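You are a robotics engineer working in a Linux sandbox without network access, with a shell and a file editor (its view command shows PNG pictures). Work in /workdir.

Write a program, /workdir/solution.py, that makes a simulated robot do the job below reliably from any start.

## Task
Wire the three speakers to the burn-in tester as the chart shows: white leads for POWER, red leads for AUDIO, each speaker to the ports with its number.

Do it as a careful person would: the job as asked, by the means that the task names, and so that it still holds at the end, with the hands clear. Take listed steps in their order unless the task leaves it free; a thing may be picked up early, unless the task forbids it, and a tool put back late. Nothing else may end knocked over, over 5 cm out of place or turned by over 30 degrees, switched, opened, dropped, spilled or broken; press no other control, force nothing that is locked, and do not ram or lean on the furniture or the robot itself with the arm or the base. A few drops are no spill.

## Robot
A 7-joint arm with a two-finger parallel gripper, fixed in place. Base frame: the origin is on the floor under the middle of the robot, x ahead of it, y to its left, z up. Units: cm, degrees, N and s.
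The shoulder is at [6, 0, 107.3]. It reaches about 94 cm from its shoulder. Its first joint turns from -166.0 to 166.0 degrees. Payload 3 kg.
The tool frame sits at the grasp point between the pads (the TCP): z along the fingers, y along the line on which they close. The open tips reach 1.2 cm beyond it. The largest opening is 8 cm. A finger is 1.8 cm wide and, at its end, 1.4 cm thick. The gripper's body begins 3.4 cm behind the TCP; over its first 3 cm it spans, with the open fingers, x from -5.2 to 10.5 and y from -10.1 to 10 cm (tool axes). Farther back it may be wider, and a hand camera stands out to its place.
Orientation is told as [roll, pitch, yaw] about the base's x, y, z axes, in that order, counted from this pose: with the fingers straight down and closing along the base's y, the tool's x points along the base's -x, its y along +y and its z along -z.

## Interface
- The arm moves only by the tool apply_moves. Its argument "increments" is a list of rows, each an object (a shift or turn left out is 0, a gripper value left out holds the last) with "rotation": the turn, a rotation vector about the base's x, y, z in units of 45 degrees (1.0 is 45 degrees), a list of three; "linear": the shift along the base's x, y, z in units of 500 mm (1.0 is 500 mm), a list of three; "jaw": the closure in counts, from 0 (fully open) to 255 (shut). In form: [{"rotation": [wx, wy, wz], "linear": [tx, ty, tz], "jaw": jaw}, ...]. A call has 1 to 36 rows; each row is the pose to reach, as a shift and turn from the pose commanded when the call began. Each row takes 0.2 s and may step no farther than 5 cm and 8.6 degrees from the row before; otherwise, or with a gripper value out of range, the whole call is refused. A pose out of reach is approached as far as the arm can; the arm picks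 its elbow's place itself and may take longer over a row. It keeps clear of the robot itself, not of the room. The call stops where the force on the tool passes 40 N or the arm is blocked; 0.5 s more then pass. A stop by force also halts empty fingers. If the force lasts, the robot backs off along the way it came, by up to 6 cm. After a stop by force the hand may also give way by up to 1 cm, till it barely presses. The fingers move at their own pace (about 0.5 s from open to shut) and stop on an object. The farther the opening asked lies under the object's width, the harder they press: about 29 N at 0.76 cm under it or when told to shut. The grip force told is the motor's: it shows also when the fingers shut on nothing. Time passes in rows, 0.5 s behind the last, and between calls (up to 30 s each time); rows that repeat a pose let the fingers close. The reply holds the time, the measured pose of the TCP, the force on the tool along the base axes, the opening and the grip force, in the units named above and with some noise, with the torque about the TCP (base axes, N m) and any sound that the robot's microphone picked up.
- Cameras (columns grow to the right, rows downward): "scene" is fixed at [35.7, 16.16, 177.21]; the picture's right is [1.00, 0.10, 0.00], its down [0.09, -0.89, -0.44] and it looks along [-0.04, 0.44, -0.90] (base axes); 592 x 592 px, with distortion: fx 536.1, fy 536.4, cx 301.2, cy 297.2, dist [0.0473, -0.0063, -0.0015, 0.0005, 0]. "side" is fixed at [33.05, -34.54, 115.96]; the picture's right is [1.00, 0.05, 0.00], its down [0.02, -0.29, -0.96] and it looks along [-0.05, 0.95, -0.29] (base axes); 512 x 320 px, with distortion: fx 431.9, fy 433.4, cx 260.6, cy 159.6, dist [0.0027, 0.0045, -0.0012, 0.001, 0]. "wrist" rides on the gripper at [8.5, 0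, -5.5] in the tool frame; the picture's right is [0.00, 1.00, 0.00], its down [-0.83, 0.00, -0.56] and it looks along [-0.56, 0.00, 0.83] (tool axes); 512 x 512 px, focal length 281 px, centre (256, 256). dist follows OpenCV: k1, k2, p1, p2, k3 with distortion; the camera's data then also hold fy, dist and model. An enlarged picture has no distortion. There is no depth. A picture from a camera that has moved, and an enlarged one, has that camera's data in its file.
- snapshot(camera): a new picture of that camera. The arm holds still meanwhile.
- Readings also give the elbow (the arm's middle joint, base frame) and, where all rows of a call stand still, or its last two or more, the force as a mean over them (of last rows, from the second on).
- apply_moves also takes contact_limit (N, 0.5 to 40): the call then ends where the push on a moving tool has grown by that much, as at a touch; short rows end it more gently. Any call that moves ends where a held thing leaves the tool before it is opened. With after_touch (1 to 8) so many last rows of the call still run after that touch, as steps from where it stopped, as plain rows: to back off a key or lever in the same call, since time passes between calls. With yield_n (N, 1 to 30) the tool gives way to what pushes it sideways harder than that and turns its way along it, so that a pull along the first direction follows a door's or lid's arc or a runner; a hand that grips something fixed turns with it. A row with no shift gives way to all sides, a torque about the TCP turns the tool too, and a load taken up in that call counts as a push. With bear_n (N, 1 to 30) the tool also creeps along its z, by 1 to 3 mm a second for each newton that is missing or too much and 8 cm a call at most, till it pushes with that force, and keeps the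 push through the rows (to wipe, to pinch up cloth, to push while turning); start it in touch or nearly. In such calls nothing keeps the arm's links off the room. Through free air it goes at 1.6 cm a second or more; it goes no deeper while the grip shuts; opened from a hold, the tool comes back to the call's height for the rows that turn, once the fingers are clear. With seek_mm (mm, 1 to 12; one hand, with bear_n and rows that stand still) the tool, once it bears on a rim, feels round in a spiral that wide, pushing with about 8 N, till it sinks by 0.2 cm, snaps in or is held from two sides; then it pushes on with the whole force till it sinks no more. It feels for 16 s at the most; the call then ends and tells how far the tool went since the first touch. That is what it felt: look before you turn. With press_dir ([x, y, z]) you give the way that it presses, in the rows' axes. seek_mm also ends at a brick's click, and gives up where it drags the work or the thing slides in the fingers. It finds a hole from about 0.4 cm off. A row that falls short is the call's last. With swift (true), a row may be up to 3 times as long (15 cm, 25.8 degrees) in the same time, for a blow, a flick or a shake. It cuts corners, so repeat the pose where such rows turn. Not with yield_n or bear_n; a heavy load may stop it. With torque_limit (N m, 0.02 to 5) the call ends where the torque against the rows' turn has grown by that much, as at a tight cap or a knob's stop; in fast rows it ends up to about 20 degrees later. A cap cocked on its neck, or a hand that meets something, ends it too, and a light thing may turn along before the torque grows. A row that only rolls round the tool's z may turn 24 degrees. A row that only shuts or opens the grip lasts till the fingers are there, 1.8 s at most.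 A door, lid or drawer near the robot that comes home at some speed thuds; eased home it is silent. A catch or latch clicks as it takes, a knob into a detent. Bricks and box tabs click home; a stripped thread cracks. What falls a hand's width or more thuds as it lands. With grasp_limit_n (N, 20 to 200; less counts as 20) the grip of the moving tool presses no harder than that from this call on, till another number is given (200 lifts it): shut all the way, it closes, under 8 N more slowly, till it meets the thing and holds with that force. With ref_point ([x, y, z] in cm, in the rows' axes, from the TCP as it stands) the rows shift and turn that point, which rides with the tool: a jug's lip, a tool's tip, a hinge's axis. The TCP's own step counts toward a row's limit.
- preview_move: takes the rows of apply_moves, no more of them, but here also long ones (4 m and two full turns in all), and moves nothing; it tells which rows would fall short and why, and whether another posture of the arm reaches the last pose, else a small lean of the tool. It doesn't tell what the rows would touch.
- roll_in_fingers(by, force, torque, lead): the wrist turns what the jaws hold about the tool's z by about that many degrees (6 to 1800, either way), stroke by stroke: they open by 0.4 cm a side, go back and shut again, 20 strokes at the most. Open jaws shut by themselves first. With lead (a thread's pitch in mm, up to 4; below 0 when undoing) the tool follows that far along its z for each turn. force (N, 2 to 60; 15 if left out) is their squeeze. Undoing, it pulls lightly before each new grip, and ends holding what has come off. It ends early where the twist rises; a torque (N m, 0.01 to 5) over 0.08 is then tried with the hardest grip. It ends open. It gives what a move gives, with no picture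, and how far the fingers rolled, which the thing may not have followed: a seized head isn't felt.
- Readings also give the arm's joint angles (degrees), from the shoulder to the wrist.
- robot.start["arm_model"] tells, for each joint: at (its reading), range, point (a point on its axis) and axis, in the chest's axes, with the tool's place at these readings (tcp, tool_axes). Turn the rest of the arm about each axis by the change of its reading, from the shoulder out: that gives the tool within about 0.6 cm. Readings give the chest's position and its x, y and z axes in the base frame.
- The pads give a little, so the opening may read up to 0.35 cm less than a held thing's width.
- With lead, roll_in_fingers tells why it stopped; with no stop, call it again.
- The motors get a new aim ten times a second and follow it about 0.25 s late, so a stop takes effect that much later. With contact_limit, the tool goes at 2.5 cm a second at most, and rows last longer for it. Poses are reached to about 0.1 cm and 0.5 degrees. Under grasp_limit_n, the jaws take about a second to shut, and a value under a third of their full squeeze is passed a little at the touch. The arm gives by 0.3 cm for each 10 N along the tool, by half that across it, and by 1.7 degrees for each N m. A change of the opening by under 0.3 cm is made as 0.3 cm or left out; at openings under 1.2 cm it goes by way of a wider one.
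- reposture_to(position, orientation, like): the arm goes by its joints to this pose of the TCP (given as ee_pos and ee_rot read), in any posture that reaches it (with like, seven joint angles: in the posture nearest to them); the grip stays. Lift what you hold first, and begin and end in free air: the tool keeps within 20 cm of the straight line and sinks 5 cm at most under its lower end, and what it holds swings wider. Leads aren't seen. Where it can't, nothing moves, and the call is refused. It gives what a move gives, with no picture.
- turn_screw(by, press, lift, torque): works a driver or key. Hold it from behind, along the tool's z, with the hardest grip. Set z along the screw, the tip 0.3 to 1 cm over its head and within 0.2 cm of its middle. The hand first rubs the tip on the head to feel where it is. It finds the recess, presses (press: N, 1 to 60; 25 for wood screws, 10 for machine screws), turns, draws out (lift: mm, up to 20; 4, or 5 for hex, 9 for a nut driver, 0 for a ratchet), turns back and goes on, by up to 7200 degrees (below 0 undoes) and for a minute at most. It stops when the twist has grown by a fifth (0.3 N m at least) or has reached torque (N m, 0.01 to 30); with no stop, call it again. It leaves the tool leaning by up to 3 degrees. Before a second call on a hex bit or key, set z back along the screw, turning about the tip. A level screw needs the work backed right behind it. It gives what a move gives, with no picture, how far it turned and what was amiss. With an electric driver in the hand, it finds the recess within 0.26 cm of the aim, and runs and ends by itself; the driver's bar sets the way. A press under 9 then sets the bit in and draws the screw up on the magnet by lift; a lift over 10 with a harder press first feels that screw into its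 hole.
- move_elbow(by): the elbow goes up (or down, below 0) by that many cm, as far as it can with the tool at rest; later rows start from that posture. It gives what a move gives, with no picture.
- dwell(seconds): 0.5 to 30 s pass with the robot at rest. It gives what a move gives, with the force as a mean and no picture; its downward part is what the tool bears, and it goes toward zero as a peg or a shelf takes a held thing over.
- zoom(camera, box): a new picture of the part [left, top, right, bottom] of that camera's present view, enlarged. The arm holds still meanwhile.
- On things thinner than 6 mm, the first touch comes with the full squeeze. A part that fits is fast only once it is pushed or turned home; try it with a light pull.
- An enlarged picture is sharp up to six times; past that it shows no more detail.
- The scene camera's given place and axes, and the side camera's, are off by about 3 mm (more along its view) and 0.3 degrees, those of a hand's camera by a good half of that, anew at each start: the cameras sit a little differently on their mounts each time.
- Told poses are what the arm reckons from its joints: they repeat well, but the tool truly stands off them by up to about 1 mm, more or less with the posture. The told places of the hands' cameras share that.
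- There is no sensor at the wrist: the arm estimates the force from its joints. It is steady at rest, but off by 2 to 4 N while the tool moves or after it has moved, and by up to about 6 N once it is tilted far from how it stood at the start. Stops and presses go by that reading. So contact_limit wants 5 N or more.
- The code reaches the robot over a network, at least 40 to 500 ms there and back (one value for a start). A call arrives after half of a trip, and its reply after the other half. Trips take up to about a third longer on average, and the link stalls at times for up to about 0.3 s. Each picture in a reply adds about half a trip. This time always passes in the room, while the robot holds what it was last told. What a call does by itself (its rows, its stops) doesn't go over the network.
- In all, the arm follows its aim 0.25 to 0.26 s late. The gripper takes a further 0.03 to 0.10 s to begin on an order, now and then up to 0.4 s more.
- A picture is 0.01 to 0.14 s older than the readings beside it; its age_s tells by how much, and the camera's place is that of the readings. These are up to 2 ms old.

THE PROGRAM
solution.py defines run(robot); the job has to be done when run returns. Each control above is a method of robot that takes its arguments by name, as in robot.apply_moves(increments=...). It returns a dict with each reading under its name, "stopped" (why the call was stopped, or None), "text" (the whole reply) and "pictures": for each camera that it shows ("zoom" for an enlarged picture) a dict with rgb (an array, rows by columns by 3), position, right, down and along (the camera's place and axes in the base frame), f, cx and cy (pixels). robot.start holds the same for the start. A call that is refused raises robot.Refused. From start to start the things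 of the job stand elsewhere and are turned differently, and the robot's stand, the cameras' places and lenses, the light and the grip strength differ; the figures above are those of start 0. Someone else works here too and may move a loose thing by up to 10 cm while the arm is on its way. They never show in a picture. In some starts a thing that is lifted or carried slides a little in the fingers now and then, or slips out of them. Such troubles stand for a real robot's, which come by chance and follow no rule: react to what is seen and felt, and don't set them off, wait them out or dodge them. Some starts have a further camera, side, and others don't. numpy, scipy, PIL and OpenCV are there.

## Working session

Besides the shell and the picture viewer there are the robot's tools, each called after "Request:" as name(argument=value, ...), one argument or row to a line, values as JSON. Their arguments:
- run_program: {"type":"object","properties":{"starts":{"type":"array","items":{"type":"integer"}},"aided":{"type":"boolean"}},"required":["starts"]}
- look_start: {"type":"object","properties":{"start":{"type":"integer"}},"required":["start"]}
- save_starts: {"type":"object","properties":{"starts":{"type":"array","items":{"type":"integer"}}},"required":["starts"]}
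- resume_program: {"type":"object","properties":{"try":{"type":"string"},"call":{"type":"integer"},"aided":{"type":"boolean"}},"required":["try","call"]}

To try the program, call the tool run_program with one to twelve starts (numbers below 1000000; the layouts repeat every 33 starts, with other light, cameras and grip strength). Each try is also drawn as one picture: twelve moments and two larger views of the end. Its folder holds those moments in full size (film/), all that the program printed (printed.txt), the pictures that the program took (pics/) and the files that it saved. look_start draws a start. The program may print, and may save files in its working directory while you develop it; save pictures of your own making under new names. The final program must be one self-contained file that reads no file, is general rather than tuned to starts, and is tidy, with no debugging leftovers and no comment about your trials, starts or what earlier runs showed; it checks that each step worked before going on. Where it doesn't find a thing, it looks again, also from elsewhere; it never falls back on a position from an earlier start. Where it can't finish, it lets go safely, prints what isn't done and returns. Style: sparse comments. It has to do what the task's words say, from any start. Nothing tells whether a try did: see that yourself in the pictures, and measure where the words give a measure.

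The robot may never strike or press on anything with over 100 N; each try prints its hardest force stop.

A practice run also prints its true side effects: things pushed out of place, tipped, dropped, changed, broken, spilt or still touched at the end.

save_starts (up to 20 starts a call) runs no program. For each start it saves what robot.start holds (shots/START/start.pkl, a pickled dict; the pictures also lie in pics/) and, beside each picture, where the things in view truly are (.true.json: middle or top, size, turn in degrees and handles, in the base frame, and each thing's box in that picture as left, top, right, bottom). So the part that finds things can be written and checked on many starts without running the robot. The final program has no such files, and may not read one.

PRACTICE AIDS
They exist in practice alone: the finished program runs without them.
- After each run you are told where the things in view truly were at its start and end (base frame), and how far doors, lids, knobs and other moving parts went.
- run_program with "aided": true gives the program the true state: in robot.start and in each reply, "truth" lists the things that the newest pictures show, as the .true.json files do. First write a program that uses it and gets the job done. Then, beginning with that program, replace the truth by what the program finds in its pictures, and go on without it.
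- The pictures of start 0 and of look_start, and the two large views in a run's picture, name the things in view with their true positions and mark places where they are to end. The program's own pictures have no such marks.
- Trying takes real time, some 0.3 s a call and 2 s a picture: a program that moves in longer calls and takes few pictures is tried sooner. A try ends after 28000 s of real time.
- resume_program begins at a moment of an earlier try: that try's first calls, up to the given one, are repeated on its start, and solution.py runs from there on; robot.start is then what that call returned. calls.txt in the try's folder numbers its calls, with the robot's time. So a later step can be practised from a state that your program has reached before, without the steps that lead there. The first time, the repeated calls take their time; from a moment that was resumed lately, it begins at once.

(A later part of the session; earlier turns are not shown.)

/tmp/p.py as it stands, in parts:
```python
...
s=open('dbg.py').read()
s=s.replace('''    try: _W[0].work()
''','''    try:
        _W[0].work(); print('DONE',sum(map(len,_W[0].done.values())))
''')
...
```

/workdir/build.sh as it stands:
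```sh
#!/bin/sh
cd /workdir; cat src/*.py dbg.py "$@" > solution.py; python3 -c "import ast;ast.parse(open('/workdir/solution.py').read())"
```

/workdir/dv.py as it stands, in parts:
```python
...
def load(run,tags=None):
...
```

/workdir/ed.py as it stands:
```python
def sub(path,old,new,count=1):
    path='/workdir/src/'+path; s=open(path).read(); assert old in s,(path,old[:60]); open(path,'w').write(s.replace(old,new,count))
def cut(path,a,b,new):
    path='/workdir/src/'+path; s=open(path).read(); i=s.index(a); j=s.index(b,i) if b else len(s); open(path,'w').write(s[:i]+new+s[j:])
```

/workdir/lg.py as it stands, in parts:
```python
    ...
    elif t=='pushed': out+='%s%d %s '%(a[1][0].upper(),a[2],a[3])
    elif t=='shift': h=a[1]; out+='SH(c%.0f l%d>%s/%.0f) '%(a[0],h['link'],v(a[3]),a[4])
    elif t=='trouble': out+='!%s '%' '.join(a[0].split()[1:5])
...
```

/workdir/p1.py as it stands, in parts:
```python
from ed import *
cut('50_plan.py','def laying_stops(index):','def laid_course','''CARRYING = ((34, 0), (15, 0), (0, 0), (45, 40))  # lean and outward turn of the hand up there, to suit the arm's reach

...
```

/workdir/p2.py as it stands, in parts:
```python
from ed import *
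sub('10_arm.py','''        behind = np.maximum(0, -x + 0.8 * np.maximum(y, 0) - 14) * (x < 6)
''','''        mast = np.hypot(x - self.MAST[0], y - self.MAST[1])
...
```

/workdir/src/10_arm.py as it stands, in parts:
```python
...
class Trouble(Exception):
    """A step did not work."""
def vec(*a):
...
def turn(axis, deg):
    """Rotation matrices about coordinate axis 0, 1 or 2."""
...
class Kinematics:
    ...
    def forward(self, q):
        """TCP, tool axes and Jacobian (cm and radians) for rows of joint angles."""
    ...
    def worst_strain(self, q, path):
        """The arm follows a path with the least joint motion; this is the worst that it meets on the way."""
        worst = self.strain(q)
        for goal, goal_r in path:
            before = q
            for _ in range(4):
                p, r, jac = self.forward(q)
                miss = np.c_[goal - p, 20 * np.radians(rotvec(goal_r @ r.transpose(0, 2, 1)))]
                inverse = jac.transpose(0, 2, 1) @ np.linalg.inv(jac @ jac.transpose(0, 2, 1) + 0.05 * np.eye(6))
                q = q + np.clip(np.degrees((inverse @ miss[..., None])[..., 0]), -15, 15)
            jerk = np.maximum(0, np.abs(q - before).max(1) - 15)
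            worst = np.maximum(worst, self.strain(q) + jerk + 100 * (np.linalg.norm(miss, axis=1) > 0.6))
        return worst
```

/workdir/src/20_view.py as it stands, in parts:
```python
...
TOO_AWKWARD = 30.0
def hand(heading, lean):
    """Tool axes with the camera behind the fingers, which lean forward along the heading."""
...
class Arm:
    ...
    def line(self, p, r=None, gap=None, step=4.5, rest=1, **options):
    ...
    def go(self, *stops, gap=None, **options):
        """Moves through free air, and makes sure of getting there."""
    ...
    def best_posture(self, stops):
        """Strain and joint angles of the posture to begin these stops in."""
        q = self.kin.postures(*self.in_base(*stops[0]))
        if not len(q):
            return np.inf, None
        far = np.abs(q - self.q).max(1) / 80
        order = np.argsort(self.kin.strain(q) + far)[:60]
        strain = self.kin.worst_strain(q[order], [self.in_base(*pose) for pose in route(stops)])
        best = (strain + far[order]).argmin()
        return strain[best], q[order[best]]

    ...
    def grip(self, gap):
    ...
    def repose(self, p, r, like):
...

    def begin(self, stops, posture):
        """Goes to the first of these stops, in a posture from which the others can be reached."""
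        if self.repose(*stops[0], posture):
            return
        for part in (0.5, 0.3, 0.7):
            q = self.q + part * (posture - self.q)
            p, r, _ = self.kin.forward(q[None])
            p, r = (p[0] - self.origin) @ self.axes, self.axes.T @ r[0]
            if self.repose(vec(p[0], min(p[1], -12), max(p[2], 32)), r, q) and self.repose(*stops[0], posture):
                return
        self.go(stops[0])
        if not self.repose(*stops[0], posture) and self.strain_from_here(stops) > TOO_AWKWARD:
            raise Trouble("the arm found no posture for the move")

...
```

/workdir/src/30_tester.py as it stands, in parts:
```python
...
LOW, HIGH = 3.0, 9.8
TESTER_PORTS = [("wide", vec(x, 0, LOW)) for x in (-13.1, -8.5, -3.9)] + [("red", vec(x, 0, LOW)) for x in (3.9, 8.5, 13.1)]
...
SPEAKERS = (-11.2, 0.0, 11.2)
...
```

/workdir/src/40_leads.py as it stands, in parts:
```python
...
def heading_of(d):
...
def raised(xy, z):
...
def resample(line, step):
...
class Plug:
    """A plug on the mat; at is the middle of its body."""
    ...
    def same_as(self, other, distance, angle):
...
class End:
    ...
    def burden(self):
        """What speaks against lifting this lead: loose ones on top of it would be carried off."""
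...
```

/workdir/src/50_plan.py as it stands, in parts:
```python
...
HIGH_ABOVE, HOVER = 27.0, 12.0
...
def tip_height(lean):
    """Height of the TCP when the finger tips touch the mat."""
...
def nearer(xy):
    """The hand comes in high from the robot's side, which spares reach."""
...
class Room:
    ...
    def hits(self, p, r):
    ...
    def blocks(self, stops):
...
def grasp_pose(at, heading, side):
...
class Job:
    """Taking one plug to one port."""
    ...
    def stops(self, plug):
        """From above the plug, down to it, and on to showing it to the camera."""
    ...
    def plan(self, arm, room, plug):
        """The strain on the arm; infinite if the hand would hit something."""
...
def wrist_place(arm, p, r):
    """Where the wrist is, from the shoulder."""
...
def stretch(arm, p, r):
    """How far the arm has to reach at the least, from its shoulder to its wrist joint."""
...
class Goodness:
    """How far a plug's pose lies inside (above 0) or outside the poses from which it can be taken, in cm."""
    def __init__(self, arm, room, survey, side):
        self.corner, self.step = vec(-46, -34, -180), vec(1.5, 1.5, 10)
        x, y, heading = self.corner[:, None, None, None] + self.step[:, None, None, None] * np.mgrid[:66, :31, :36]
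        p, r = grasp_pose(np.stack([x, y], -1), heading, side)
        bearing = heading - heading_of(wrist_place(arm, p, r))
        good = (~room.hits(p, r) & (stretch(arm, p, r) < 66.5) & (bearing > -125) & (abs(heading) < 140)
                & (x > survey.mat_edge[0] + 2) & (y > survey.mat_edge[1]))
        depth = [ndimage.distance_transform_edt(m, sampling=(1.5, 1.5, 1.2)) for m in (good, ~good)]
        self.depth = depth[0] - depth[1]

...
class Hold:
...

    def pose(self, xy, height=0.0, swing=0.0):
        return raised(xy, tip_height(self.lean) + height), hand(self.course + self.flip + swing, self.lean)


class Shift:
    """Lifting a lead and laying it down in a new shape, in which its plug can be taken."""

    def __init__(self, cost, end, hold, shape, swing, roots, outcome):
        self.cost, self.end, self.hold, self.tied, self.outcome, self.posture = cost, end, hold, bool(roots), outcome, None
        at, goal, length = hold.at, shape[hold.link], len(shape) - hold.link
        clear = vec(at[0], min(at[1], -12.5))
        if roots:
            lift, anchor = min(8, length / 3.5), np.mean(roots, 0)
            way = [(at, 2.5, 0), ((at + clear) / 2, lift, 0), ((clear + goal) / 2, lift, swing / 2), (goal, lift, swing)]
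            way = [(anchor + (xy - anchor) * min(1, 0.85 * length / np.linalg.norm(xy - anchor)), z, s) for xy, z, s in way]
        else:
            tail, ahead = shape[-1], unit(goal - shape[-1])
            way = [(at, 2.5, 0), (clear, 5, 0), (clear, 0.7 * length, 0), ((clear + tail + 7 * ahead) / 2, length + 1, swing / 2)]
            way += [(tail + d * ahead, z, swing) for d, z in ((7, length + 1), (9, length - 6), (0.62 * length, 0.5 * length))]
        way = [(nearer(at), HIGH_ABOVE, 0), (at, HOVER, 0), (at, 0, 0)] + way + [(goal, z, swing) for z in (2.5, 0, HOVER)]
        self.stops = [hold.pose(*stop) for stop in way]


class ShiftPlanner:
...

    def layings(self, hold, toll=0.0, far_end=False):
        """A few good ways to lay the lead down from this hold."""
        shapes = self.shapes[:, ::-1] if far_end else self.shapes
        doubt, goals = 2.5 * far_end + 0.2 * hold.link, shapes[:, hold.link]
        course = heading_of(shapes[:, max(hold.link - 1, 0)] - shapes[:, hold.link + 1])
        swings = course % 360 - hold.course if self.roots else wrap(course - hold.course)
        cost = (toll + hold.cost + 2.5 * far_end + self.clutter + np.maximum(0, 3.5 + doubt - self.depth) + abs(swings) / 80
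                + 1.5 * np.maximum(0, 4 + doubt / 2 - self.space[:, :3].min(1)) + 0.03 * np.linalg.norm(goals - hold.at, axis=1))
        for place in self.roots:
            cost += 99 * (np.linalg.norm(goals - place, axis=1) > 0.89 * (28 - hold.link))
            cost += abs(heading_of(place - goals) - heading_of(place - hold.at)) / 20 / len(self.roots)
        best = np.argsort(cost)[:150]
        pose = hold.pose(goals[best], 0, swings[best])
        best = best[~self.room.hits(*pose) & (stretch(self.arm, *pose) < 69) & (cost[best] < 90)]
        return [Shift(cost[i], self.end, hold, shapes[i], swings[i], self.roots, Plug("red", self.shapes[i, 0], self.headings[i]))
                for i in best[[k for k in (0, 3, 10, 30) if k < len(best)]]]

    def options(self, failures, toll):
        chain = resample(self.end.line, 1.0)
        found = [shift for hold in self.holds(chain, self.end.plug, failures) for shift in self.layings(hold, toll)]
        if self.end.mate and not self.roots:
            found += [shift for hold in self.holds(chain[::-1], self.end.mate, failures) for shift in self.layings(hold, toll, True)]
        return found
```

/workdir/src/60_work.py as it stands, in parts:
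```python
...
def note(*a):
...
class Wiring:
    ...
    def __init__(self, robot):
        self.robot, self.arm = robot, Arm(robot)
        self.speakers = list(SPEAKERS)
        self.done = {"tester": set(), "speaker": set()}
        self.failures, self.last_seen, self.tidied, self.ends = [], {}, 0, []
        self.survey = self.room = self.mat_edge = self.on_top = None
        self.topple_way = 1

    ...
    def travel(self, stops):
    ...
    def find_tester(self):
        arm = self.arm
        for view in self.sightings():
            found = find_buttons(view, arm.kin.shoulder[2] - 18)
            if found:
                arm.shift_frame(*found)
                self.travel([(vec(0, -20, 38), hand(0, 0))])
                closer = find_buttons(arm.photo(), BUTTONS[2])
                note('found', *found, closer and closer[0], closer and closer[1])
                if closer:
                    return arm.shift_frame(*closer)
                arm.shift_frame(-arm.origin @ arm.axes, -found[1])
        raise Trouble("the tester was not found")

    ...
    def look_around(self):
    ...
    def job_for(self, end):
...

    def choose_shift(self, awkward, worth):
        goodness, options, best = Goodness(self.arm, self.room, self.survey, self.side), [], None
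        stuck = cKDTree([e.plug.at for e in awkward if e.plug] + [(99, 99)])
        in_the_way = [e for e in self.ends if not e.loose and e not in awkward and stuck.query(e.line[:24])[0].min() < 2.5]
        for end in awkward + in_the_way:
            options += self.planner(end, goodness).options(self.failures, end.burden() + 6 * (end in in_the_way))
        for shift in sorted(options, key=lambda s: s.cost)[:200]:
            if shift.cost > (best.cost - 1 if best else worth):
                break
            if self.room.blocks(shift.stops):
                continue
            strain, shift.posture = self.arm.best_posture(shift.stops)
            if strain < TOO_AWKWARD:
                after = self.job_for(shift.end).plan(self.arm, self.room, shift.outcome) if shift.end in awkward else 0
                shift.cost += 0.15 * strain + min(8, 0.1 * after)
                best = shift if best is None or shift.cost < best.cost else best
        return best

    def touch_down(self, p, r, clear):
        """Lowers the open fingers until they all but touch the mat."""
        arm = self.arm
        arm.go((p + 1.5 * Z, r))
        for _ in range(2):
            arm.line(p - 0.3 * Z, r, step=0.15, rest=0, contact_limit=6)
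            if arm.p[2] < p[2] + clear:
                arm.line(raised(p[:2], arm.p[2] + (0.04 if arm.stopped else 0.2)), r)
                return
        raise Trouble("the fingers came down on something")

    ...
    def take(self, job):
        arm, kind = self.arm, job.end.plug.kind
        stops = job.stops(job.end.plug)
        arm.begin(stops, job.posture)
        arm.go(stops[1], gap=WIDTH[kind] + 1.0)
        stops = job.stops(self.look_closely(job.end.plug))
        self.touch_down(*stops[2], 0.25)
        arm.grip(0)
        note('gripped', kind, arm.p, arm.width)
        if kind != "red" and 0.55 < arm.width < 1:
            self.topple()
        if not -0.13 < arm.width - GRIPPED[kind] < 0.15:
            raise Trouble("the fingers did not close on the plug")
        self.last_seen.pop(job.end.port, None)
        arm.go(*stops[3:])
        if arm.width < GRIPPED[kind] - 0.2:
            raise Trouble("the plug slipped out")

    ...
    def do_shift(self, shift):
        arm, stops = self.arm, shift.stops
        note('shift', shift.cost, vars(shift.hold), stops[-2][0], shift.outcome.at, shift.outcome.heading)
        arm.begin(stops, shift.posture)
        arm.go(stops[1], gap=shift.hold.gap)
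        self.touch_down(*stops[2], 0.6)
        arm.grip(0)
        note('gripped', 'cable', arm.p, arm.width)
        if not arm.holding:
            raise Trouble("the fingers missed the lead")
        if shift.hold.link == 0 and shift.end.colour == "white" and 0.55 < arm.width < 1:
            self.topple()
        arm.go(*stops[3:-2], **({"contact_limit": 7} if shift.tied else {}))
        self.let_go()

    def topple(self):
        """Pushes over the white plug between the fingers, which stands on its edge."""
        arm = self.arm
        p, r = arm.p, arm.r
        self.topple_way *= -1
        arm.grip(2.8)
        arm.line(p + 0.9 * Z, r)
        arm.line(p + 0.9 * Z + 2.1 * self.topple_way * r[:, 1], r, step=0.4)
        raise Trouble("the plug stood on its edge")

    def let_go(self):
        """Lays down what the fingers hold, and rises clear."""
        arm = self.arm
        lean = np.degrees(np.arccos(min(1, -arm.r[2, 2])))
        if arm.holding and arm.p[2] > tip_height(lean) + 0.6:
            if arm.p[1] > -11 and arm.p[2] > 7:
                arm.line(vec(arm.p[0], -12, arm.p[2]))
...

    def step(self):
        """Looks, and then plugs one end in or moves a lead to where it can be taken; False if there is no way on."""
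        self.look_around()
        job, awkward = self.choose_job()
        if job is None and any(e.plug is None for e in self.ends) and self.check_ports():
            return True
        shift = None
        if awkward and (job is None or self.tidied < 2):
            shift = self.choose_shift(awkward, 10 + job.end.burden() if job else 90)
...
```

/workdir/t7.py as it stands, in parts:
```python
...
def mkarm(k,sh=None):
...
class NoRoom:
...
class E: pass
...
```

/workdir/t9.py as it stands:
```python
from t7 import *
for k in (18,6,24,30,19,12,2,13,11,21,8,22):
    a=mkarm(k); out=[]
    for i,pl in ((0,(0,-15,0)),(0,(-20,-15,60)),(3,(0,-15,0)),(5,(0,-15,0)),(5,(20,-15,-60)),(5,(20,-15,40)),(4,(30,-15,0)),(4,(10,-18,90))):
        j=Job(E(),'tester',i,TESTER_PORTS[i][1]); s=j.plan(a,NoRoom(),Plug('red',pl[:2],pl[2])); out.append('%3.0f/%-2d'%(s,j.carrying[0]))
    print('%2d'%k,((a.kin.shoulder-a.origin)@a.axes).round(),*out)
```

```bash
cd /workdir; cat > p3.py <<'E'
from ed import *
sub('10_arm.py','''                inverse = jac.transpose(0, 2, 1) @ np.linalg.inv(jac @ jac.transpose(0, 2, 1) + 0.05 * np.eye(6))
                q = q + np.clip(np.degrees((inverse @ miss[..., None])[..., 0]), -15, 15)
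''','''                jac = jac * free[:, None]
                inverse = jac.transpose(0, 2, 1) @ np.linalg.inv(jac @ jac.transpose(0, 2, 1) + 0.05 * np.eye(6))
                q = q + np.clip(np.degrees((inverse @ miss[..., None])[..., 0]), -15, 15)
                free &= (q >= self.low) & (q <= self.high)
                q = np.clip(q, self.low, self.high)
''')
sub('10_arm.py','''            before = q
''','''            before, free = q, np.ones(q.shape, bool)
''')
# untwisting
sub('50_plan.py','''    def pose(self, xy, height=0.0, swing=0.0):
        return raised(xy, tip_height(self.lean) + height), hand(self.course + self.flip + swing, self.lean)
''','''    def pose(self, xy, height=0.0, swing=0.0, roll=0.0):
        course = self.course + swing
        rolled = turn(2, course) @ turn(1, roll) @ turn(2, -course)
        return raised(xy, tip_height(self.lean) + height), rolled @ hand(course + self.flip, self.lean)

    def release(self, xy, swing, twist):
        """Letting go on the mat, or from a rolled hand as low as its body allows."""
        return self.pose(xy, 6.8 * bool(twist), swing, twist)
''')
sub('50_plan.py','''swing, roots, outcome):''','''swing, roots, outcome, twist):''')
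sub('50_plan.py','''        way = [(nearer(at), HIGH_ABOVE, 0), (at, HOVER, 0), (at, 0, 0)] + way + [(goal, z, swing) for z in (2.5, 0, HOVER)]
        self.stops = [hold.pose(*stop) for stop in way]
''','''        way = [(nearer(at), HIGH_ABOVE, 0), (at, HOVER, 0), (at, 0, 0)] + way + [(goal, 8 if twist else 2.5, swing, twist / 2)]
        self.stops = [hold.pose(*stop) for stop in way] + [hold.release(goal, swing, twist), hold.pose(goal, HOVER + 6 * bool(twist), swing)]
''')
sub('50_plan.py','toll=0.0, far_end=False):','toll=0.0, far_end=False, twist=0.0):')
sub('50_plan.py','''        best = np.argsort(cost)[:150]
        pose = hold.pose(goals[best], 0, swings[best])
''','''        best = np.argsort(cost)[:400]
        pose = hold.release(goals[best], swings[best], twist)
''')
sub('50_plan.py','''self.headings[i]))
                for i in best[[k for k in (0, 3, 10, 30) if k < len(best)]]]''','''self.headings[i]), twist)
                for i in best[[k for k in (0, 3, 10, 30) + (60, 100, 150) * bool(twist) if k < len(best)]]]''')
sub('50_plan.py','''        return found
''','''        return found

    def untwistings(self, twist):
        holds = self.holds(resample(self.end.line, 1.0), self.end.plug, [])
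        return [shift for hold in holds if not hold.link and not hold.lean for shift in self.layings(hold, twist=twist)]
''')
E
PYTHONPATH=. python3 p3.py; python3 t9.py;  python3 t7.py | sed -n '2p;6p;8p;12,14p;22,24p;27,33p'
```

```text
18 [-30. -64.  33.]   4/34   6/34   1/34   2/45   1/45   2/45   2/34   1/34
 6 [  9. -57.  33.]   9/34   7/34  16/45  21/0   11/34   2/34   7/34   1/34
24 [  9. -62.  33.]   7/34   5/34   7/34  11/34   8/34   2/34   4/34   2/34
30 [ 13. -60.  33.]   7/34  10/34   9/45  12/15  10/15   6/34   4/34   7/34
19 [ 14. -60.  33.]   9/34   7/34  14/45  21/45   8/15   5/34   5/34  11/34
12 [ 19. -55.  33.]  11/34  13/45  21/45  30/34  83/45   6/34   5/34   7/34
 2 [ 19. -64.  33.]  10/34   4/34  11/15  11/15   9/45   4/34   4/34   7/34
13 [ 24. -54.  33.]  15/34  10/34  20/45  24/34  80/45   6/34  18/34   7/34
11 [ 24. -53.  33.]   8/34   6/0   11/45  15/34  22/0    8/34  10/34   7/34
21 [ 23. -59.  33.]   7/34   8/34   9/45  14/34  23/34   6/34   2/34   8/34
 8 [ 29. -53.  33.]   7/34   4/34  14/34   4/15  32/15   7/34  19/0    9/34
22 [ 14. -75.  33.]   3/34   2/34   2/34   2/34  10/34   1/34   2/34   1/34
6 [  9. -57.  33.] -90 [ 9.  9.  9. 16. 21. 21.] [1. 2. 2. 4. 2. 2.]
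30 [ 13. -60.  33.] -45 [ 7.  7.  7.  9. 12. 12.] [ 1.  2.  3. 26. 12. 10.]
19 [ 14. -60.  33.] -45 [ 9.  9.  9. 14. 18. 21.] [ 1.  2.  3. 24. 11. 11.]
29 [ 18. -70.  33.] -45 [3. 3. 3. 3. 3. 3.] [2. 1. 1. 8. 1. 1.]
12 [ 19. -55.  33.] -45 [11. 11. 11. 21. 29. 30.] [ 1.  2.  3. 24. 20. 27.]
2 [ 19. -64.  33.] -45 [10. 10. 10. 11. 11. 11.] [ 1.  1.  2. 16.  4.  5.]
7 [ 24. -69.  33.] -90 [2. 2. 2. 4. 4. 3.] [2. 1. 1. 1. 1. 1.]
13 [ 24. -54.  33.] -45 [15. 15. 15. 20. 24. 24.] [ 1.  1.  3. 41. 20. 15.]
11 [ 24. -53.  33.] -90 [ 8.  8.  8. 11. 15. 15.] [ 1.  1.  4. 27. 10.  6.]
26 [ 25. -62.  33.] -90 [4. 4. 4. 7. 7. 7.] [1. 1. 1. 1. 2. 2.]
16 [ 28. -65.  33.] -45 [7. 6. 5. 9. 9. 9.] [ 3.  2.  1. 43. 14.  4.]
9 [ 28. -64.  33.] -45 [ 9.  7.  7. 11. 11. 11.] [ 3.  2.  1. 48. 14.  4.]
28 [ 29. -58.  33.] -90 [3. 3. 3. 8. 6. 6.] [1. 1. 2. 3. 2. 2.]
32 [ 29. -53.  33.] -90 [ 7.  4.  7. 15.  7.  4.] [ 1.  1.  3. 29. 15.  6.]
8 [ 29. -53.  33.] -90 [ 7.  4.  7. 14.  7.  4.] [ 1.  1.  3. 27. 14.  6.]
31 [ 29. -58.  33.] -90 [ 2.  2.  2. 11. 11. 11.] [2. 1. 1. 3. 2. 2.]
```

```bash
cd /workdir; sed -i 's/order = np.argsort(self.kin.strain(q) + far)\[:60\]/order = np.argsort(self.kin.strain(q) + far)[:200]/' src/10_arm.py; time python3 t9.py | sed -n '2p;5,11p';  python3 t7.py | sed -n '6p;13p;23p;27,28p;31p'
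```

```text
 6 [  9. -57.  33.]   9/34   7/34  16/45  21/0   11/34   2/34   7/34   1/34
19 [ 14. -60.  33.]   9/34   7/34  14/45  21/45   8/15   5/34   5/34  11/34
12 [ 19. -55.  33.]  11/34  13/45  21/45  30/34  83/45   6/34   5/34   7/34
 2 [ 19. -64.  33.]  10/34   4/34  11/15  11/15   9/45   4/34   4/34   7/34
13 [ 24. -54.  33.]  15/34  10/34  20/45  24/34  80/45   6/34  18/34   7/34
11 [ 24. -53.  33.]   8/34   6/0   11/45  15/34  22/0    8/34  10/34   7/34
21 [ 23. -59.  33.]   7/34   8/34   9/45  14/34  23/34   6/34   2/34   8/34
 8 [ 29. -53.  33.]   7/34   4/34  14/34   4/15  32/15   7/34  19/0    9/34
30 [ 13. -60.  33.] -45 [ 7.  7.  7.  9. 12. 12.] [ 1.  2.  3. 26. 12. 10.]
12 [ 19. -55.  33.] -45 [11. 11. 11. 21. 29. 30.] [ 1.  2.  3. 24. 20. 27.]
13 [ 24. -54.  33.] -45 [15. 15. 15. 20. 24. 24.] [ 1.  1.  3. 41. 20. 15.]
26 [ 25. -62.  33.] -90 [4. 4. 4. 7. 7. 7.] [1. 1. 1. 1. 2. 2.]
16 [ 28. -65.  33.] -45 [7. 6. 5. 9. 9. 9.] [ 3.  2.  1. 43. 14.  4.]
32 [ 29. -53.  33.] -90 [ 7.  4.  7. 15.  7.  4.] [ 1.  1.  3. 29. 15.  6.]
real	0m19.236s
user	0m18.589s
sys	0m0.080s
```

```bash
cd /workdir; sed -i 's/+ far)\[:200\]/+ far)[:80]/' src/10_arm.py; cat > t12.py <<'E'
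from t7 import *
for k,side,i in ((13,'tester',5),(13,'speaker',3),(9,'speaker',3)):
  a=mkarm(k); print(k,side); print('    ',*['%9d'%h for h in range(-120,121,30)])
  for x in (-20,-5,10,20,30):
    out=[]
    for h in range(-120,121,30):
        j=Job(E(),side,i,TESTER_PORTS[i][1] if side=='tester' else vec(SPEAKERS[i%3]+1.9,0,HIGH)); s=j.plan(a,NoRoom(),Plug('red',(x,-19),h))
        p,r=grasp_pose(vec(x,-19),vec(h)[0],side); out.append('%3.0f/%-5.0f'%(min(s,99),h-heading_of(wrist_place(a,p,r))))
    print('%4d'%x,*out)
E
python3 t12.py
```

```text
13 tester
          -120       -90       -60       -30         0        30        60        90       120
 -20  99/-173   93/-148   99/-122   99/-94    24/-62     5/-27     3/11      3/48      7/81   
  -5  99/-164   99/-139   99/-113   77/-85    16/-51    16/-13     7/28      6/64      9/96   
  10  99/-151   95/-126   89/-100   39/-69    18/-31     9/12     10/53      7/87     11/115  
  20  97/-139   76/-114   73/-86    22/-52    15/-10    14/35     10/72      8/103    12/129  
  30  92/-126   83/-100   85/-69    21/-30    25/14     11/56     11/89     14/117    16/142  
13 speaker
          -120       -90       -60       -30         0        30        60        90       120
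 -20  99/-172   73/-146   69/-118   20/-89    12/-58     1/-25     1/10      1/44      1/76   
  -5  69/-162   69/-136   69/-109   25/-79     8/-46     1/-11     1/25      1/59      2/90   
  10  69/-148   49/-122   23/-93    23/-62     4/-27     5/11      4/47      2/80      2/110  
  20  59/-135   18/-108   20/-79     9/-45     8/-8      8/30      5/65      2/96      1/124  
  30  21/-121   19/-93    22/-61     7/-26     8/12      6/49      6/82      3/111     2/138  
9 speaker
          -120       -90       -60       -30         0        30        60        90       120
 -20  99/-168   82/-141   21/-113    2/-84     1/-52     1/-19     1/15      1/48      2/80   
  -5  99/-159   88/-132   12/-104    1/-74     2/-42     1/-7      1/27      1/60      1/91   
  10  77/-147   41/-120    3/-91     1/-60     2/-26     1/9       1/44      1/77      1/107  
  20  76/-137   14/-110    2/-80     1/-48     2/-13     2/23      2/58      1/89      1/118  
  30  14/-126   13/-98     1/-67     4/-33     2/2       2/38      4/71      2/102     2/130  
```

```bash
cd /workdir; cat > p4.py <<'E'
from ed import *
sub('50_plan.py','''        good = (~room.hits(p, r) & (stretch(arm, p, r) < 66.5) & (bearing > -125) & (abs(heading) < 140)
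''','''        reach = stretch(arm, p, r)
        good = (~room.hits(p, r) & (reach < 66.5) & (bearing > 4 * np.maximum(0, 42 - reach) - 125) & (abs(heading) < 140)
''')
cut('50_plan.py','''        return [Shift(cost[i]''','''    def options''','''        varied = np.r_[np.unique(self.headings[best] // 40, return_index=True)[1], 3, 10]
        return [Shift(cost[i], self.end, hold, shapes[i], swings[i], self.roots, Plug("red", self.shapes[i, 0], self.headings[i]), twist)
                for i in best[np.unique(varied[varied < len(best)])]]

''')
cut('60_work.py','    def choose_shift(','    def touch_down','''    def choose_shift(self, awkward, worth):
        goodness, options = Goodness(self.arm, self.room, self.survey, self.side), []
        stuck = cKDTree([e.plug.at for e in awkward if e.plug] + [(99, 99)])
        in_the_way = [e for e in self.ends if not e.loose and e not in awkward and stuck.query(e.line[:24])[0].min() < 2.5]
        for end in awkward + in_the_way:
            options += self.planner(end, goodness).options(self.failures, end.burden() + 6 * (end in in_the_way))
        return self.best_shift(options, worth, awkward)

    def best_shift(self, options, worth, to_be_taken=()):
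        best, sequels = None, {}
        for shift in sorted(options, key=lambda s: s.cost)[:300]:
            if shift.cost > (best.cost - 1 if best else worth):
                break
            if self.room.blocks(shift.stops):
                continue
            if shift.end in to_be_taken:
                key = shift.end.colour, *shift.outcome.at, shift.outcome.heading
                if key not in sequels:
                    sequels[key] = self.job_for(shift.end).plan(self.arm, self.room, shift.outcome)
                shift.cost += 0.1 * sequels[key] if sequels[key] < TOO_AWKWARD else 15
            if best is None or shift.cost < best.cost:
                strain, shift.posture = self.arm.best_posture(shift.stops)
                shift.cost += 0.15 * strain
                if strain < TOO_AWKWARD and shift.cost < (best.cost if best else worth + 4):
                    best = shift
        return best

''')
sub('60_work.py','''        if kind != "red" and 0.55 < arm.width < 1:
            self.topple()
        if not''','''        self.check_flat(job.end)
        if not''')
sub('60_work.py','''        if shift.hold.link == 0 and shift.end.colour == "white" and 0.55 < arm.width < 1:
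            self.topple()
''','''        if shift.hold.link == 0 and not shift.twist:
            self.check_flat(shift.end)
''')
sub('60_work.py','''        self.let_go()

    def topple''','''        if shift.twist:
            arm.grip(4)
            arm.go(stops[-1])
        self.let_go()

    def topple''')
sub('60_work.py','''        arm.go(*stops[3:-2], **({"contact_limit": 7} if shift.tied else {}))
''','''        arm.go(*stops[3:-1 if shift.twist else -2], **({"contact_limit": 7} if shift.tied else {}))
''')
cut('60_work.py','    def topple','    def let_go','''    def check_flat(self, end):
        """A white plug that stands on its edge or on a corner tells by its width in the fingers."""
        width = self.arm.width
        if end.colour == "white" and (0.55 < width < 1 or end.port is not None and 1.25 < width < 1.45):
            raise Twisted(end)

    def untwist(self, end):
        """Lets the plug go from a rolled hand; which way round is found by trial."""
        planner = self.planner(end, Goodness(self.arm, self.room, self.survey, self.side))
        for _ in range(2):
            self.twist *= -1
            shift = self.best_shift(planner.untwistings(self.twist), 90)
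            if shift:
                self.on_top = shift.outcome
                return self.do_shift(shift)

''')
sub('60_work.py','self.topple_way = 1','self.twist, self.twisted = 60, None')
sub('60_work.py','''        self.look_around()
        job, awkward''','''        self.look_around()
        twisted, self.twisted = [e for e in self.ends if e.plug and self.twisted and e.plug.same_as(self.twisted, 2, 40)], None
        if twisted:
            self.untwist(twisted[0])
            return True
        job, awkward''')
sub('60_work.py','''            raise Twisted(end)
''','''            self.twisted = end.plug
            raise Trouble("the plug does not lie flat")
''')
sub('50_plan.py','''        at, goal, length = hold.at''','''        self.twist = twist
        at, goal, length = hold.at''')
sub('60_work.py','''note('shift', shift.cost, vars(shift.hold),''','''note('shift', shift.cost, dict(vars(shift.hold), twist=shift.twist),''')
E
PYTHONPATH=. python3 p4.py; sed -i "s/out+='SH(c%.0f l%d>%s\/%.0f) '%(a\[0\],h\['link'\]/out+='SH(c%.0f l%s>%s\/%.0f) '%(a[0],str(h['link'])+('tw%d'%h['twist'] if h.get('twist') else '')/" lg.py; grep -n twist lg.py | cut -c1-80; time python3 e10.py 017_start22:2,6,7,8,23 017_start18:3
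```

```text
16:    elif t=='shift': h=a[1]; out+='SH(c%.0f l%s>%s/%.0f) '%(a[0],str(h['link'
017_start22 53 (array([  3., -14.]), 5) 2 ('8.8', 4, 0, 30, '7.2') 2.1 0.4 1.8
017_start22 154 None 1 ('13.7', 0, 0, 15, '2.9') 2.3 0.1 2.2
017_start22 161 None 1 ('9.2', 4, 0, 0, '1.0') 2.2 0.0 1.9
017_start22 167 None 1 ('4.8', 0, 0, 0, '-0.4') 2.0 0.1 2.1
017_start22 363 (array([  4., -19.]), 1) 0 None 0.6 0.1 0.0
017_start18 64 (array([ -8., -17.]), 5) 2 None 1.7 1.7 1.2
real	0m25.238s
user	0m22.629s
sys	0m2.363s
```

```bash
cd /workdir; PYTHONPATH=. python3 - <<'E'
from ed import *
sub('60_work.py','''            self.twisted = end.plug
''','''            self.twisted = self.arm.p[:2]
''')
sub('60_work.py','''        twisted, self.twisted = [e for e in self.ends if e.plug and self.twisted and e.plug.same_as(self.twisted, 2, 40)], None
        if twisted:
            self.untwist(twisted[0])
            return True
''','''        twisted, self.twisted = self.twisted, None
        for end in self.ends if twisted is not None else ():
            if end.plug and np.linalg.norm(end.plug.at - twisted) < 2:
                self.untwist(end)
                return True
''')
E
python3 - <<'E'
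from dv import *
rows=[]
for d in glob.glob('shots/*/start.pkl'):
    s=pickle.load(open(d,'rb')); p=np.array(s['ee_pos']); rows.append((round(np.degrees(np.arctan2(p[1],p[0]-6))),d.split('/')[1],p.round(),np.round(s['joint angles']),np.round(s['ee_rot'])))
rows.sort(key=lambda r:r[0])
print([r[0] for r in rows])
for r in rows[:3]+rows[-5:]: print(*r)
E
```

```text
[-58, -23, -22, -11, -3, 14, 21, 22, 25, 27, 28, 31, 33, 37, 42, 47, 50, 51, 53, 55, 58, 60, 63, 65, 67, 71, 76, 87, 88, 94, 94, 96, 98, 101, 105, 107, 108, 110, 118, 122]
-58 10 [ 26. -32. 116.] [-24. -38. -27. 136. -16.  79. -42.] [-0.  0.  0.]
-23 3 [ 49. -18. 109.] [  9. -16. -30. 131.  -9.  64. -16.] [ 0.  0. -0.]
-22 27 [ 45. -16. 113.] [-21. -25.  -1. 136.  -1.  69. -22.] [0. 0. 0.]
107 2 [ -6.  39. 116.] [ 81. -30.  21. 132.  11.  76.  97.] [0. 0. 0.]
108 25 [ -9.  48. 117.] [ 64. -15.  40. 116.  10.  75. 100.] [0. 0. 0.]
110 5 [-10.  45. 114.] [ 80. -17.  27. 124.   8.  71. 103.] [ 0.  0. -0.]
118 37 [-18.  45. 109.] [116.  -7.   1. 124.   0.  64. 117.] [0. 0. 0.]
122 15 [-17.  37. 113.] [ 64. -34.  49. 131.  26.  75. 100.] [0. 0. 0.]
```

```bash
cd /workdir; PYTHONPATH=. python3 - <<'E'
from ed import *
sub('10_arm.py','''    def begin(self, stops, posture):''','''    def pose_at(self, q):
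        p, r, _ = self.kin.forward(q[None])
        return (p[0] - self.origin) @ self.axes, self.axes.T @ r[0]

    def round_the_mast(self):
        """For an arm that starts behind the mast: leans away from it and passes it with the forearm upright."""
        self.line(self.p + vec(-10, -2, 0) @ self.axes)
        for goal in ((130, -30, 45, 110, 0, 80), (130, -30, 45, 25, 0, 40), (130, -30, -60, 25, 0, 40), (110, -30, -60, 110, 0, 80)):
            goal = vec(*goal, 60)
            for q in np.linspace(self.q, goal, int(np.abs(goal - self.q).max() / 25) + 2)[1:]:
                self.repose(*self.pose_at(q), q)
                note('round', q, self.q)

    def begin(self, stops, posture):''')
sub('10_arm.py','''            p, r, _ = self.kin.forward(q[None])
            p, r = (p[0] - self.origin) @ self.axes, self.axes.T @ r[0]
            if self.repose(vec''','''            p, r = self.pose_at(q)
            if self.repose(vec''')
sub('60_work.py','''                self.travel([(vec(0, -20, 38), hand(0, 0))])
''','''                over_the_mat = [(vec(0, -20, 38), hand(0, 0))]
                try:
                    self.travel(over_the_mat)
                except Trouble:
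                    arm.round_the_mast()
                    self.travel(over_the_mat)
''')
E
cat > x4.py <<'E'

Wiring.ROUNDS=0
E
./build.sh x4.py; cat runs/017_start15/log.txt | cut -c1-200 | tail -12; cat runs/017_start15/calls.txt | head
```

```text
  File "solution.py", line 1063, in find_tester
    self.travel([(vec(0, -20, 38), hand(0, 0))])
    ~~~~~~~~~~~^^^^^^^^^^^^^^^^^^^^^^^^^^^^^^^^^
  File "solution.py", line 1042, in travel
    self.arm.begin(stops, posture)
    ~~~~~~~~~~~~~~^^^^^^^^^^^^^^^^
  File "solution.py", line 273, in begin
    self.go(stops[0])
    ~~~~~~~^^^^^^^^^^
  File "solution.py", line 232, in go
    raise Trouble("the arm did not get where it was sent")
<run_path>.Trouble: the arm did not get where it was sent
1 3.2 s apply_movesTraceback (most recent call last):
  File "<stdin>", line 2, in <module>
  File "/workdir/ed.py", line 2, in sub
    path='/workdir/src/'+path; s=open(path).read(); assert old in s,(path,old[:60]); open(path,'w').write(s.replace(old,new,count))
                                                           ^^^^^^^^
AssertionError: ('/workdir/src/10_arm.py', '    def begin(self, stops, posture):')
```

Request:
run_program(
  starts=[15,37],
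)

```text
start 15: the program ran to its end; ended at 3 s after 5 calls; force stops 0; side effects: none; picture: runs/028_start15/film.png
truly, at the start (base frame, cm): white power lead middle [2.0, 57.7, 74.2]; wide white plug middle [-9.7, 67.3, 74.4], turned 51.0 degrees; slim white plug middle [13.6, 48.1, 74.4], turned -129.0 degrees; red audio lead middle [30.8, 47.3, 74.2]; red plug middle [19.9, 58.2, 74.5], turned 45.0 degrees; red plug middle [41.6, 36.4, 74.5], turned -135.0 degrees; white power lead middle [6.5, 60.0, 74.2]; wide white plug middle [-3.9, 71.0, 74.4], turned 44.0 degrees; slim white plug middle [16.9, 49.1, 74.4], turned -136.0 degrees; red audio lead middle [34.8, 31.2, 74.2]; red plug middle [25.3, 43.3, 74.5], turned 38.0 degrees; red plug middle [44.3, 19.1, 74.5], turned -142.0 degrees; white power lead middle [10.4, 65.8, 74.2]; wide white plug middle [1.0, 77.6, 74.4], turned 38.0 degrees; slim white plug middle [19.7, 54.0, 74.4], turned -142.0 degrees; red audio lead middle [38.3, 51.3, 74.2]
truly, at the end (base frame, cm): white power lead middle [2.0, 57.7, 74.2]; wide white plug middle [-9.7, 67.3, 74.4], turned 51.0 degrees; slim white plug middle [13.6, 48.1, 74.4], turned -129.0 degrees; red audio lead middle [30.8, 47.3, 74.2]; red plug middle [19.9, 58.2, 74.5], turned 45.0 degrees; red plug middle [41.6, 36.4, 74.5], turned -135.0 degrees; white power lead middle [6.5, 60.0, 74.2]; wide white plug middle [-3.9, 71.0, 74.4], turned 44.0 degrees; slim white plug middle [16.9, 49.1, 74.4], turned -136.0 degrees; red audio lead middle [34.8, 31.2, 74.2]; red plug middle [25.3, 43.3, 74.5], turned 38.0 degrees; red plug middle [44.3, 19.1, 74.5], turned -142.0 degrees; white power lead middle [10.4, 65.8, 74.2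]; wide white plug middle [1.0, 77.6, 74.4], turned 38.0 degrees; slim white plug middle [19.7, 54.0, 74.4], turned -142.0 degrees; red audio lead middle [38.3, 51.3, 74.2]
CRASH <run_path>.Trouble: the arm did not get where it was sent

start 37: the program ran to its end; ended at 16 s after 15 calls; force stops 0; side effects: none; picture: runs/028_start37/film.png
truly, at the start (base frame, cm): white power lead middle [5.4, 61.7, 74.2]; wide white plug middle [-4.9, 72.8, 74.4], turned 43.0 degrees; slim white plug middle [15.5, 50.7, 74.4], turned -137.0 degrees; red audio lead middle [33.0, 37.7, 74.2]; red plug middle [23.0, 49.4, 74.5], turned 40.0 degrees; red plug middle [42.9, 25.9, 74.5], turned -140.0 degrees; white power lead middle [8.6, 65.1, 74.2]; wide white plug middle [-2.5, 75.4, 74.4], turned 47.0 degrees; slim white plug middle [19.6, 54.8, 74.4], turned -133.0 degrees; red audio lead middle [50.3, 39.2, 74.2]; red plug middle [42.0, 52.2, 74.5], turned 32.0 degrees; red plug middle [58.5, 26.2, 74.5], turned -148.0 degrees; white power lead middle [18.8, 66.9, 74.2]; wide white plug middle [5.2, 73.6, 74.4], turned 64.0 degrees; slim white plug middle [32.3, 60.2, 74.4], turned -116.0 degrees; red audio lead middle [42.3, 38.0, 74.2]
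truly, at the end (base frame, cm): white power lead middle [5.4, 61.7, 74.2]; wide white plug middle [-4.9, 72.8, 74.4], turned 43.0 degrees; slim white plug middle [15.5, 50.7, 74.4], turned -137.0 degrees; red audio lead middle [33.0, 37.7, 74.2]; red plug middle [23.0, 49.4, 74.5], turned 40.0 degrees; red plug middle [42.9, 25.9, 74.5], turned -140.0 degrees; white power lead middle [8.6, 65.1, 74.2]; wide white plug middle [-2.5, 75.4, 74.4], turned 47.0 degrees; slim white plug middle [19.6, 54.8, 74.4], turned -133.0 degrees; red audio lead middle [50.3, 39.2, 74.2]; red plug middle [42.0, 52.2, 74.5], turned 32.0 degrees; red plug middle [58.5, 26.2, 74.5], turned -148.0 degrees; white power lead middle [18.8, 66.9, 74.2]; wide white plug middle [5.2, 73.6, 74.4], turned 64.0 degrees; slim white plug middle [32.3, 60.2, 74.4], turned -116.0 degrees; red audio lead middle [42.3, 38.0, 74.2]
DONE 0
```

```bash
cd /workdir; PYTHONPATH=. python3 - <<'E'
from ed import *
sub('20_view.py','''    def begin(self, stops, posture):''','''    def pose_at(self, q):
        p, r, _ = self.kin.forward(q[None])
        return (p[0] - self.origin) @ self.axes, self.axes.T @ r[0]

    def round_the_mast(self):
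        """For an arm that starts behind the mast: leans away from it and passes it with the forearm upright."""
        self.line(self.p + vec(-10, -2, 0) @ self.axes)
        for goal in ((130, -30, 45, 110, 0, 80), (130, -30, 45, 25, 0, 40), (130, -30, -60, 25, 0, 40), (110, -30, -60, 110, 0, 80)):
            goal = vec(*goal, 60)
            for q in np.linspace(self.q, goal, int(np.abs(goal - self.q).max() / 25) + 2)[1:]:
                self.repose(*self.pose_at(q), q)
                note('round', q, self.q)

    def begin(self, stops, posture):''')
sub('20_view.py','''            p, r, _ = self.kin.forward(q[None])
            p, r = (p[0] - self.origin) @ self.axes, self.axes.T @ r[0]
            if self.repose(vec''','''            p, r = self.pose_at(q)
            if self.repose(vec''')
sub('60_work.py','''                self.travel([(vec(0, -20, 38), hand(0, 0))])
''','''                over_the_mat = [(vec(0, -20, 38), hand(0, 0))]
                try:
                    self.travel(over_the_mat)
                except Trouble:
                    arm.round_the_mast()
                    self.travel(over_the_mat)
''')
E
grep -n "\[:[0-9]*\]" src/20_view.py | grep argsort; sed -i 's/+ far)\[:60\]/+ far)[:200]/' src/20_view.py; python3 t9.py | sed -n '2p;5,11p';  python3 t7.py | sed -n '6p;13p;23p;27,28p;31p'; ./build.sh x4.py
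```

```text
122:        order = np.argsort(self.kin.strain(q) + far)[:60]
 6 [  9. -57.  33.]   9/34   7/34  16/45  21/0   11/34   2/34   7/34   1/34
19 [ 14. -60.  33.]   9/34   7/34  14/45  21/45   8/15   5/34   5/34  11/34
12 [ 19. -55.  33.]  11/34  13/45  21/45  30/34  83/45   6/34   5/34   7/34
 2 [ 19. -64.  33.]  10/34   4/34  11/15  11/15   9/45   4/34   4/34   7/34
13 [ 24. -54.  33.]  15/34  10/34  20/45  24/34  80/45   6/34  18/34   7/34
11 [ 24. -53.  33.]   8/34   6/0   11/45  15/34  22/0    8/34  10/34   7/34
21 [ 23. -59.  33.]   7/34   8/34   9/45  14/34  23/34   6/34   2/34   8/34
 8 [ 29. -53.  33.]   7/34   4/34  14/34   4/15  32/15   7/34  19/0    9/34
30 [ 13. -60.  33.] -45 [ 7.  7.  7.  9. 12. 12.] [ 1.  2.  3. 26. 12. 10.]
12 [ 19. -55.  33.] -45 [11. 11. 11. 21. 29. 30.] [ 1.  2.  3. 24. 20. 27.]
13 [ 24. -54.  33.] -45 [15. 15. 15. 20. 24. 24.] [ 1.  1.  3. 41. 20. 15.]
26 [ 25. -62.  33.] -90 [4. 4. 4. 7. 7. 7.] [1. 1. 1. 1. 2. 2.]
16 [ 28. -65.  33.] -45 [7. 6. 5. 9. 9. 9.] [ 3.  2.  1. 43. 14.  4.]
32 [ 29. -53.  33.] -90 [ 7.  4.  7. 15.  7.  4.] [ 1.  1.  3. 29. 15.  6.]
```

Request:
run_program(
  starts=[15],
)

```text
start 15: the program ran to its end; ended at 49 s after 39 calls; force stops 0; side effects: none; picture: runs/029_start15/film.png
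truly, at the start (base frame, cm): white power lead middle [2.0, 57.7, 74.2]; wide white plug middle [-9.7, 67.3, 74.4], turned 51.0 degrees; slim white plug middle [13.6, 48.1, 74.4], turned -129.0 degrees; red audio lead middle [30.8, 47.3, 74.2]; red plug middle [19.9, 58.2, 74.5], turned 45.0 degrees; red plug middle [41.6, 36.4, 74.5], turned -135.0 degrees; white power lead middle [6.5, 60.0, 74.2]; wide white plug middle [-3.9, 71.0, 74.4], turned 44.0 degrees; slim white plug middle [16.9, 49.1, 74.4], turned -136.0 degrees; red audio lead middle [34.8, 31.2, 74.2]; red plug middle [25.3, 43.3, 74.5], turned 38.0 degrees; red plug middle [44.3, 19.1, 74.5], turned -142.0 degrees; white power lead middle [10.4, 65.8, 74.2]; wide white plug middle [1.0, 77.6, 74.4], turned 38.0 degrees; slim white plug middle [19.7, 54.0, 74.4], turned -142.0 degrees; red audio lead middle [38.3, 51.3, 74.2]
truly, at the end (base frame, cm): white power lead middle [2.0, 57.7, 74.2]; wide white plug middle [-9.7, 67.3, 74.4], turned 51.0 degrees; slim white plug middle [13.6, 48.1, 74.4], turned -129.0 degrees; red audio lead middle [30.8, 47.3, 74.2]; red plug middle [19.9, 58.2, 74.5], turned 45.0 degrees; red plug middle [41.6, 36.4, 74.5], turned -135.0 degrees; white power lead middle [6.5, 60.0, 74.2]; wide white plug middle [-3.9, 71.0, 74.4], turned 44.0 degrees; slim white plug middle [16.9, 49.1, 74.4], turned -136.0 degrees; red audio lead middle [34.8, 31.2, 74.2]; red plug middle [25.3, 43.3, 74.5], turned 38.0 degrees; red plug middle [44.3, 19.1, 74.5], turned -142.0 degrees; white power lead middle [10.4, 65.8, 74.2]; wide white plug middle [1.0, 77.6, 74.4], turned 38.0 degrees; slim white plug middle [19.7, 54.0, 74.4], turned -142.0 degrees; red audio lead middle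 [38.3, 51.3, 74.2]
DONE 0
```

```bash
cd /workdir; cut -c1-150 runs/029_start15/log.txt | sed -n '5,30p' | awk 'NR%2'; sed -i 's/+ far)\[:200\]/+ far)[:60]/' src/20_view.py; ./build.sh
```

```text
4 t6 round [ 44.88 -71.52  54.84 122.4   50.24 104.64  58.32] [ 45.9 -70.3  55.1 122.5  49.3 103.5  59.1]
6 t9 round [ 87.44 -50.76  49.92 116.2   25.12  92.32  59.16] [ 87.1 -51.   50.1 116.   25.3  92.7  58.9]
8 t12 round [130. -30.  45. 110.   0.  80.  60.] [127.2 -31.6  46.6 110.1   2.   79.9  58.4]
10 t15 round [128.6  -30.8   45.8   67.55   1.    59.95  59.2 ] [125.8 -31.9  46.1  66.9   3.9  60.6  57.9]
12 t19 round [130. -30.  45.  25.   0.  40.  60.] [126.8 -30.4  42.3  23.7   6.8  40.4  58.4]
14 t22 round [128.08 -30.24   1.38  24.22   4.08  40.24  59.04] [131.8 -29.6   5.6  23.   -5.   40.8  60.9]
16 t26 round [129.36 -30.08 -39.54  24.74   1.36  40.08  59.68] [134.8 -33.  -30.1  26.  -16.   39.8  63.7]
18 t29 round [124.18 -31.72 -55.28  48.58  -4.88  48.95  60.97] [124.4 -32.  -55.1  48.5  -5.3  49.1  61.2]
20 t32 round [114.72 -30.57 -58.42  89.53  -1.62  69.65  60.33] [110.8 -28.  -57.3  90.    2.5  69.3  57.9]
22 t35 found [32.44 59.55 73.07] -45.03 [ 0.01 -0.52  0.38] 0.21
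```

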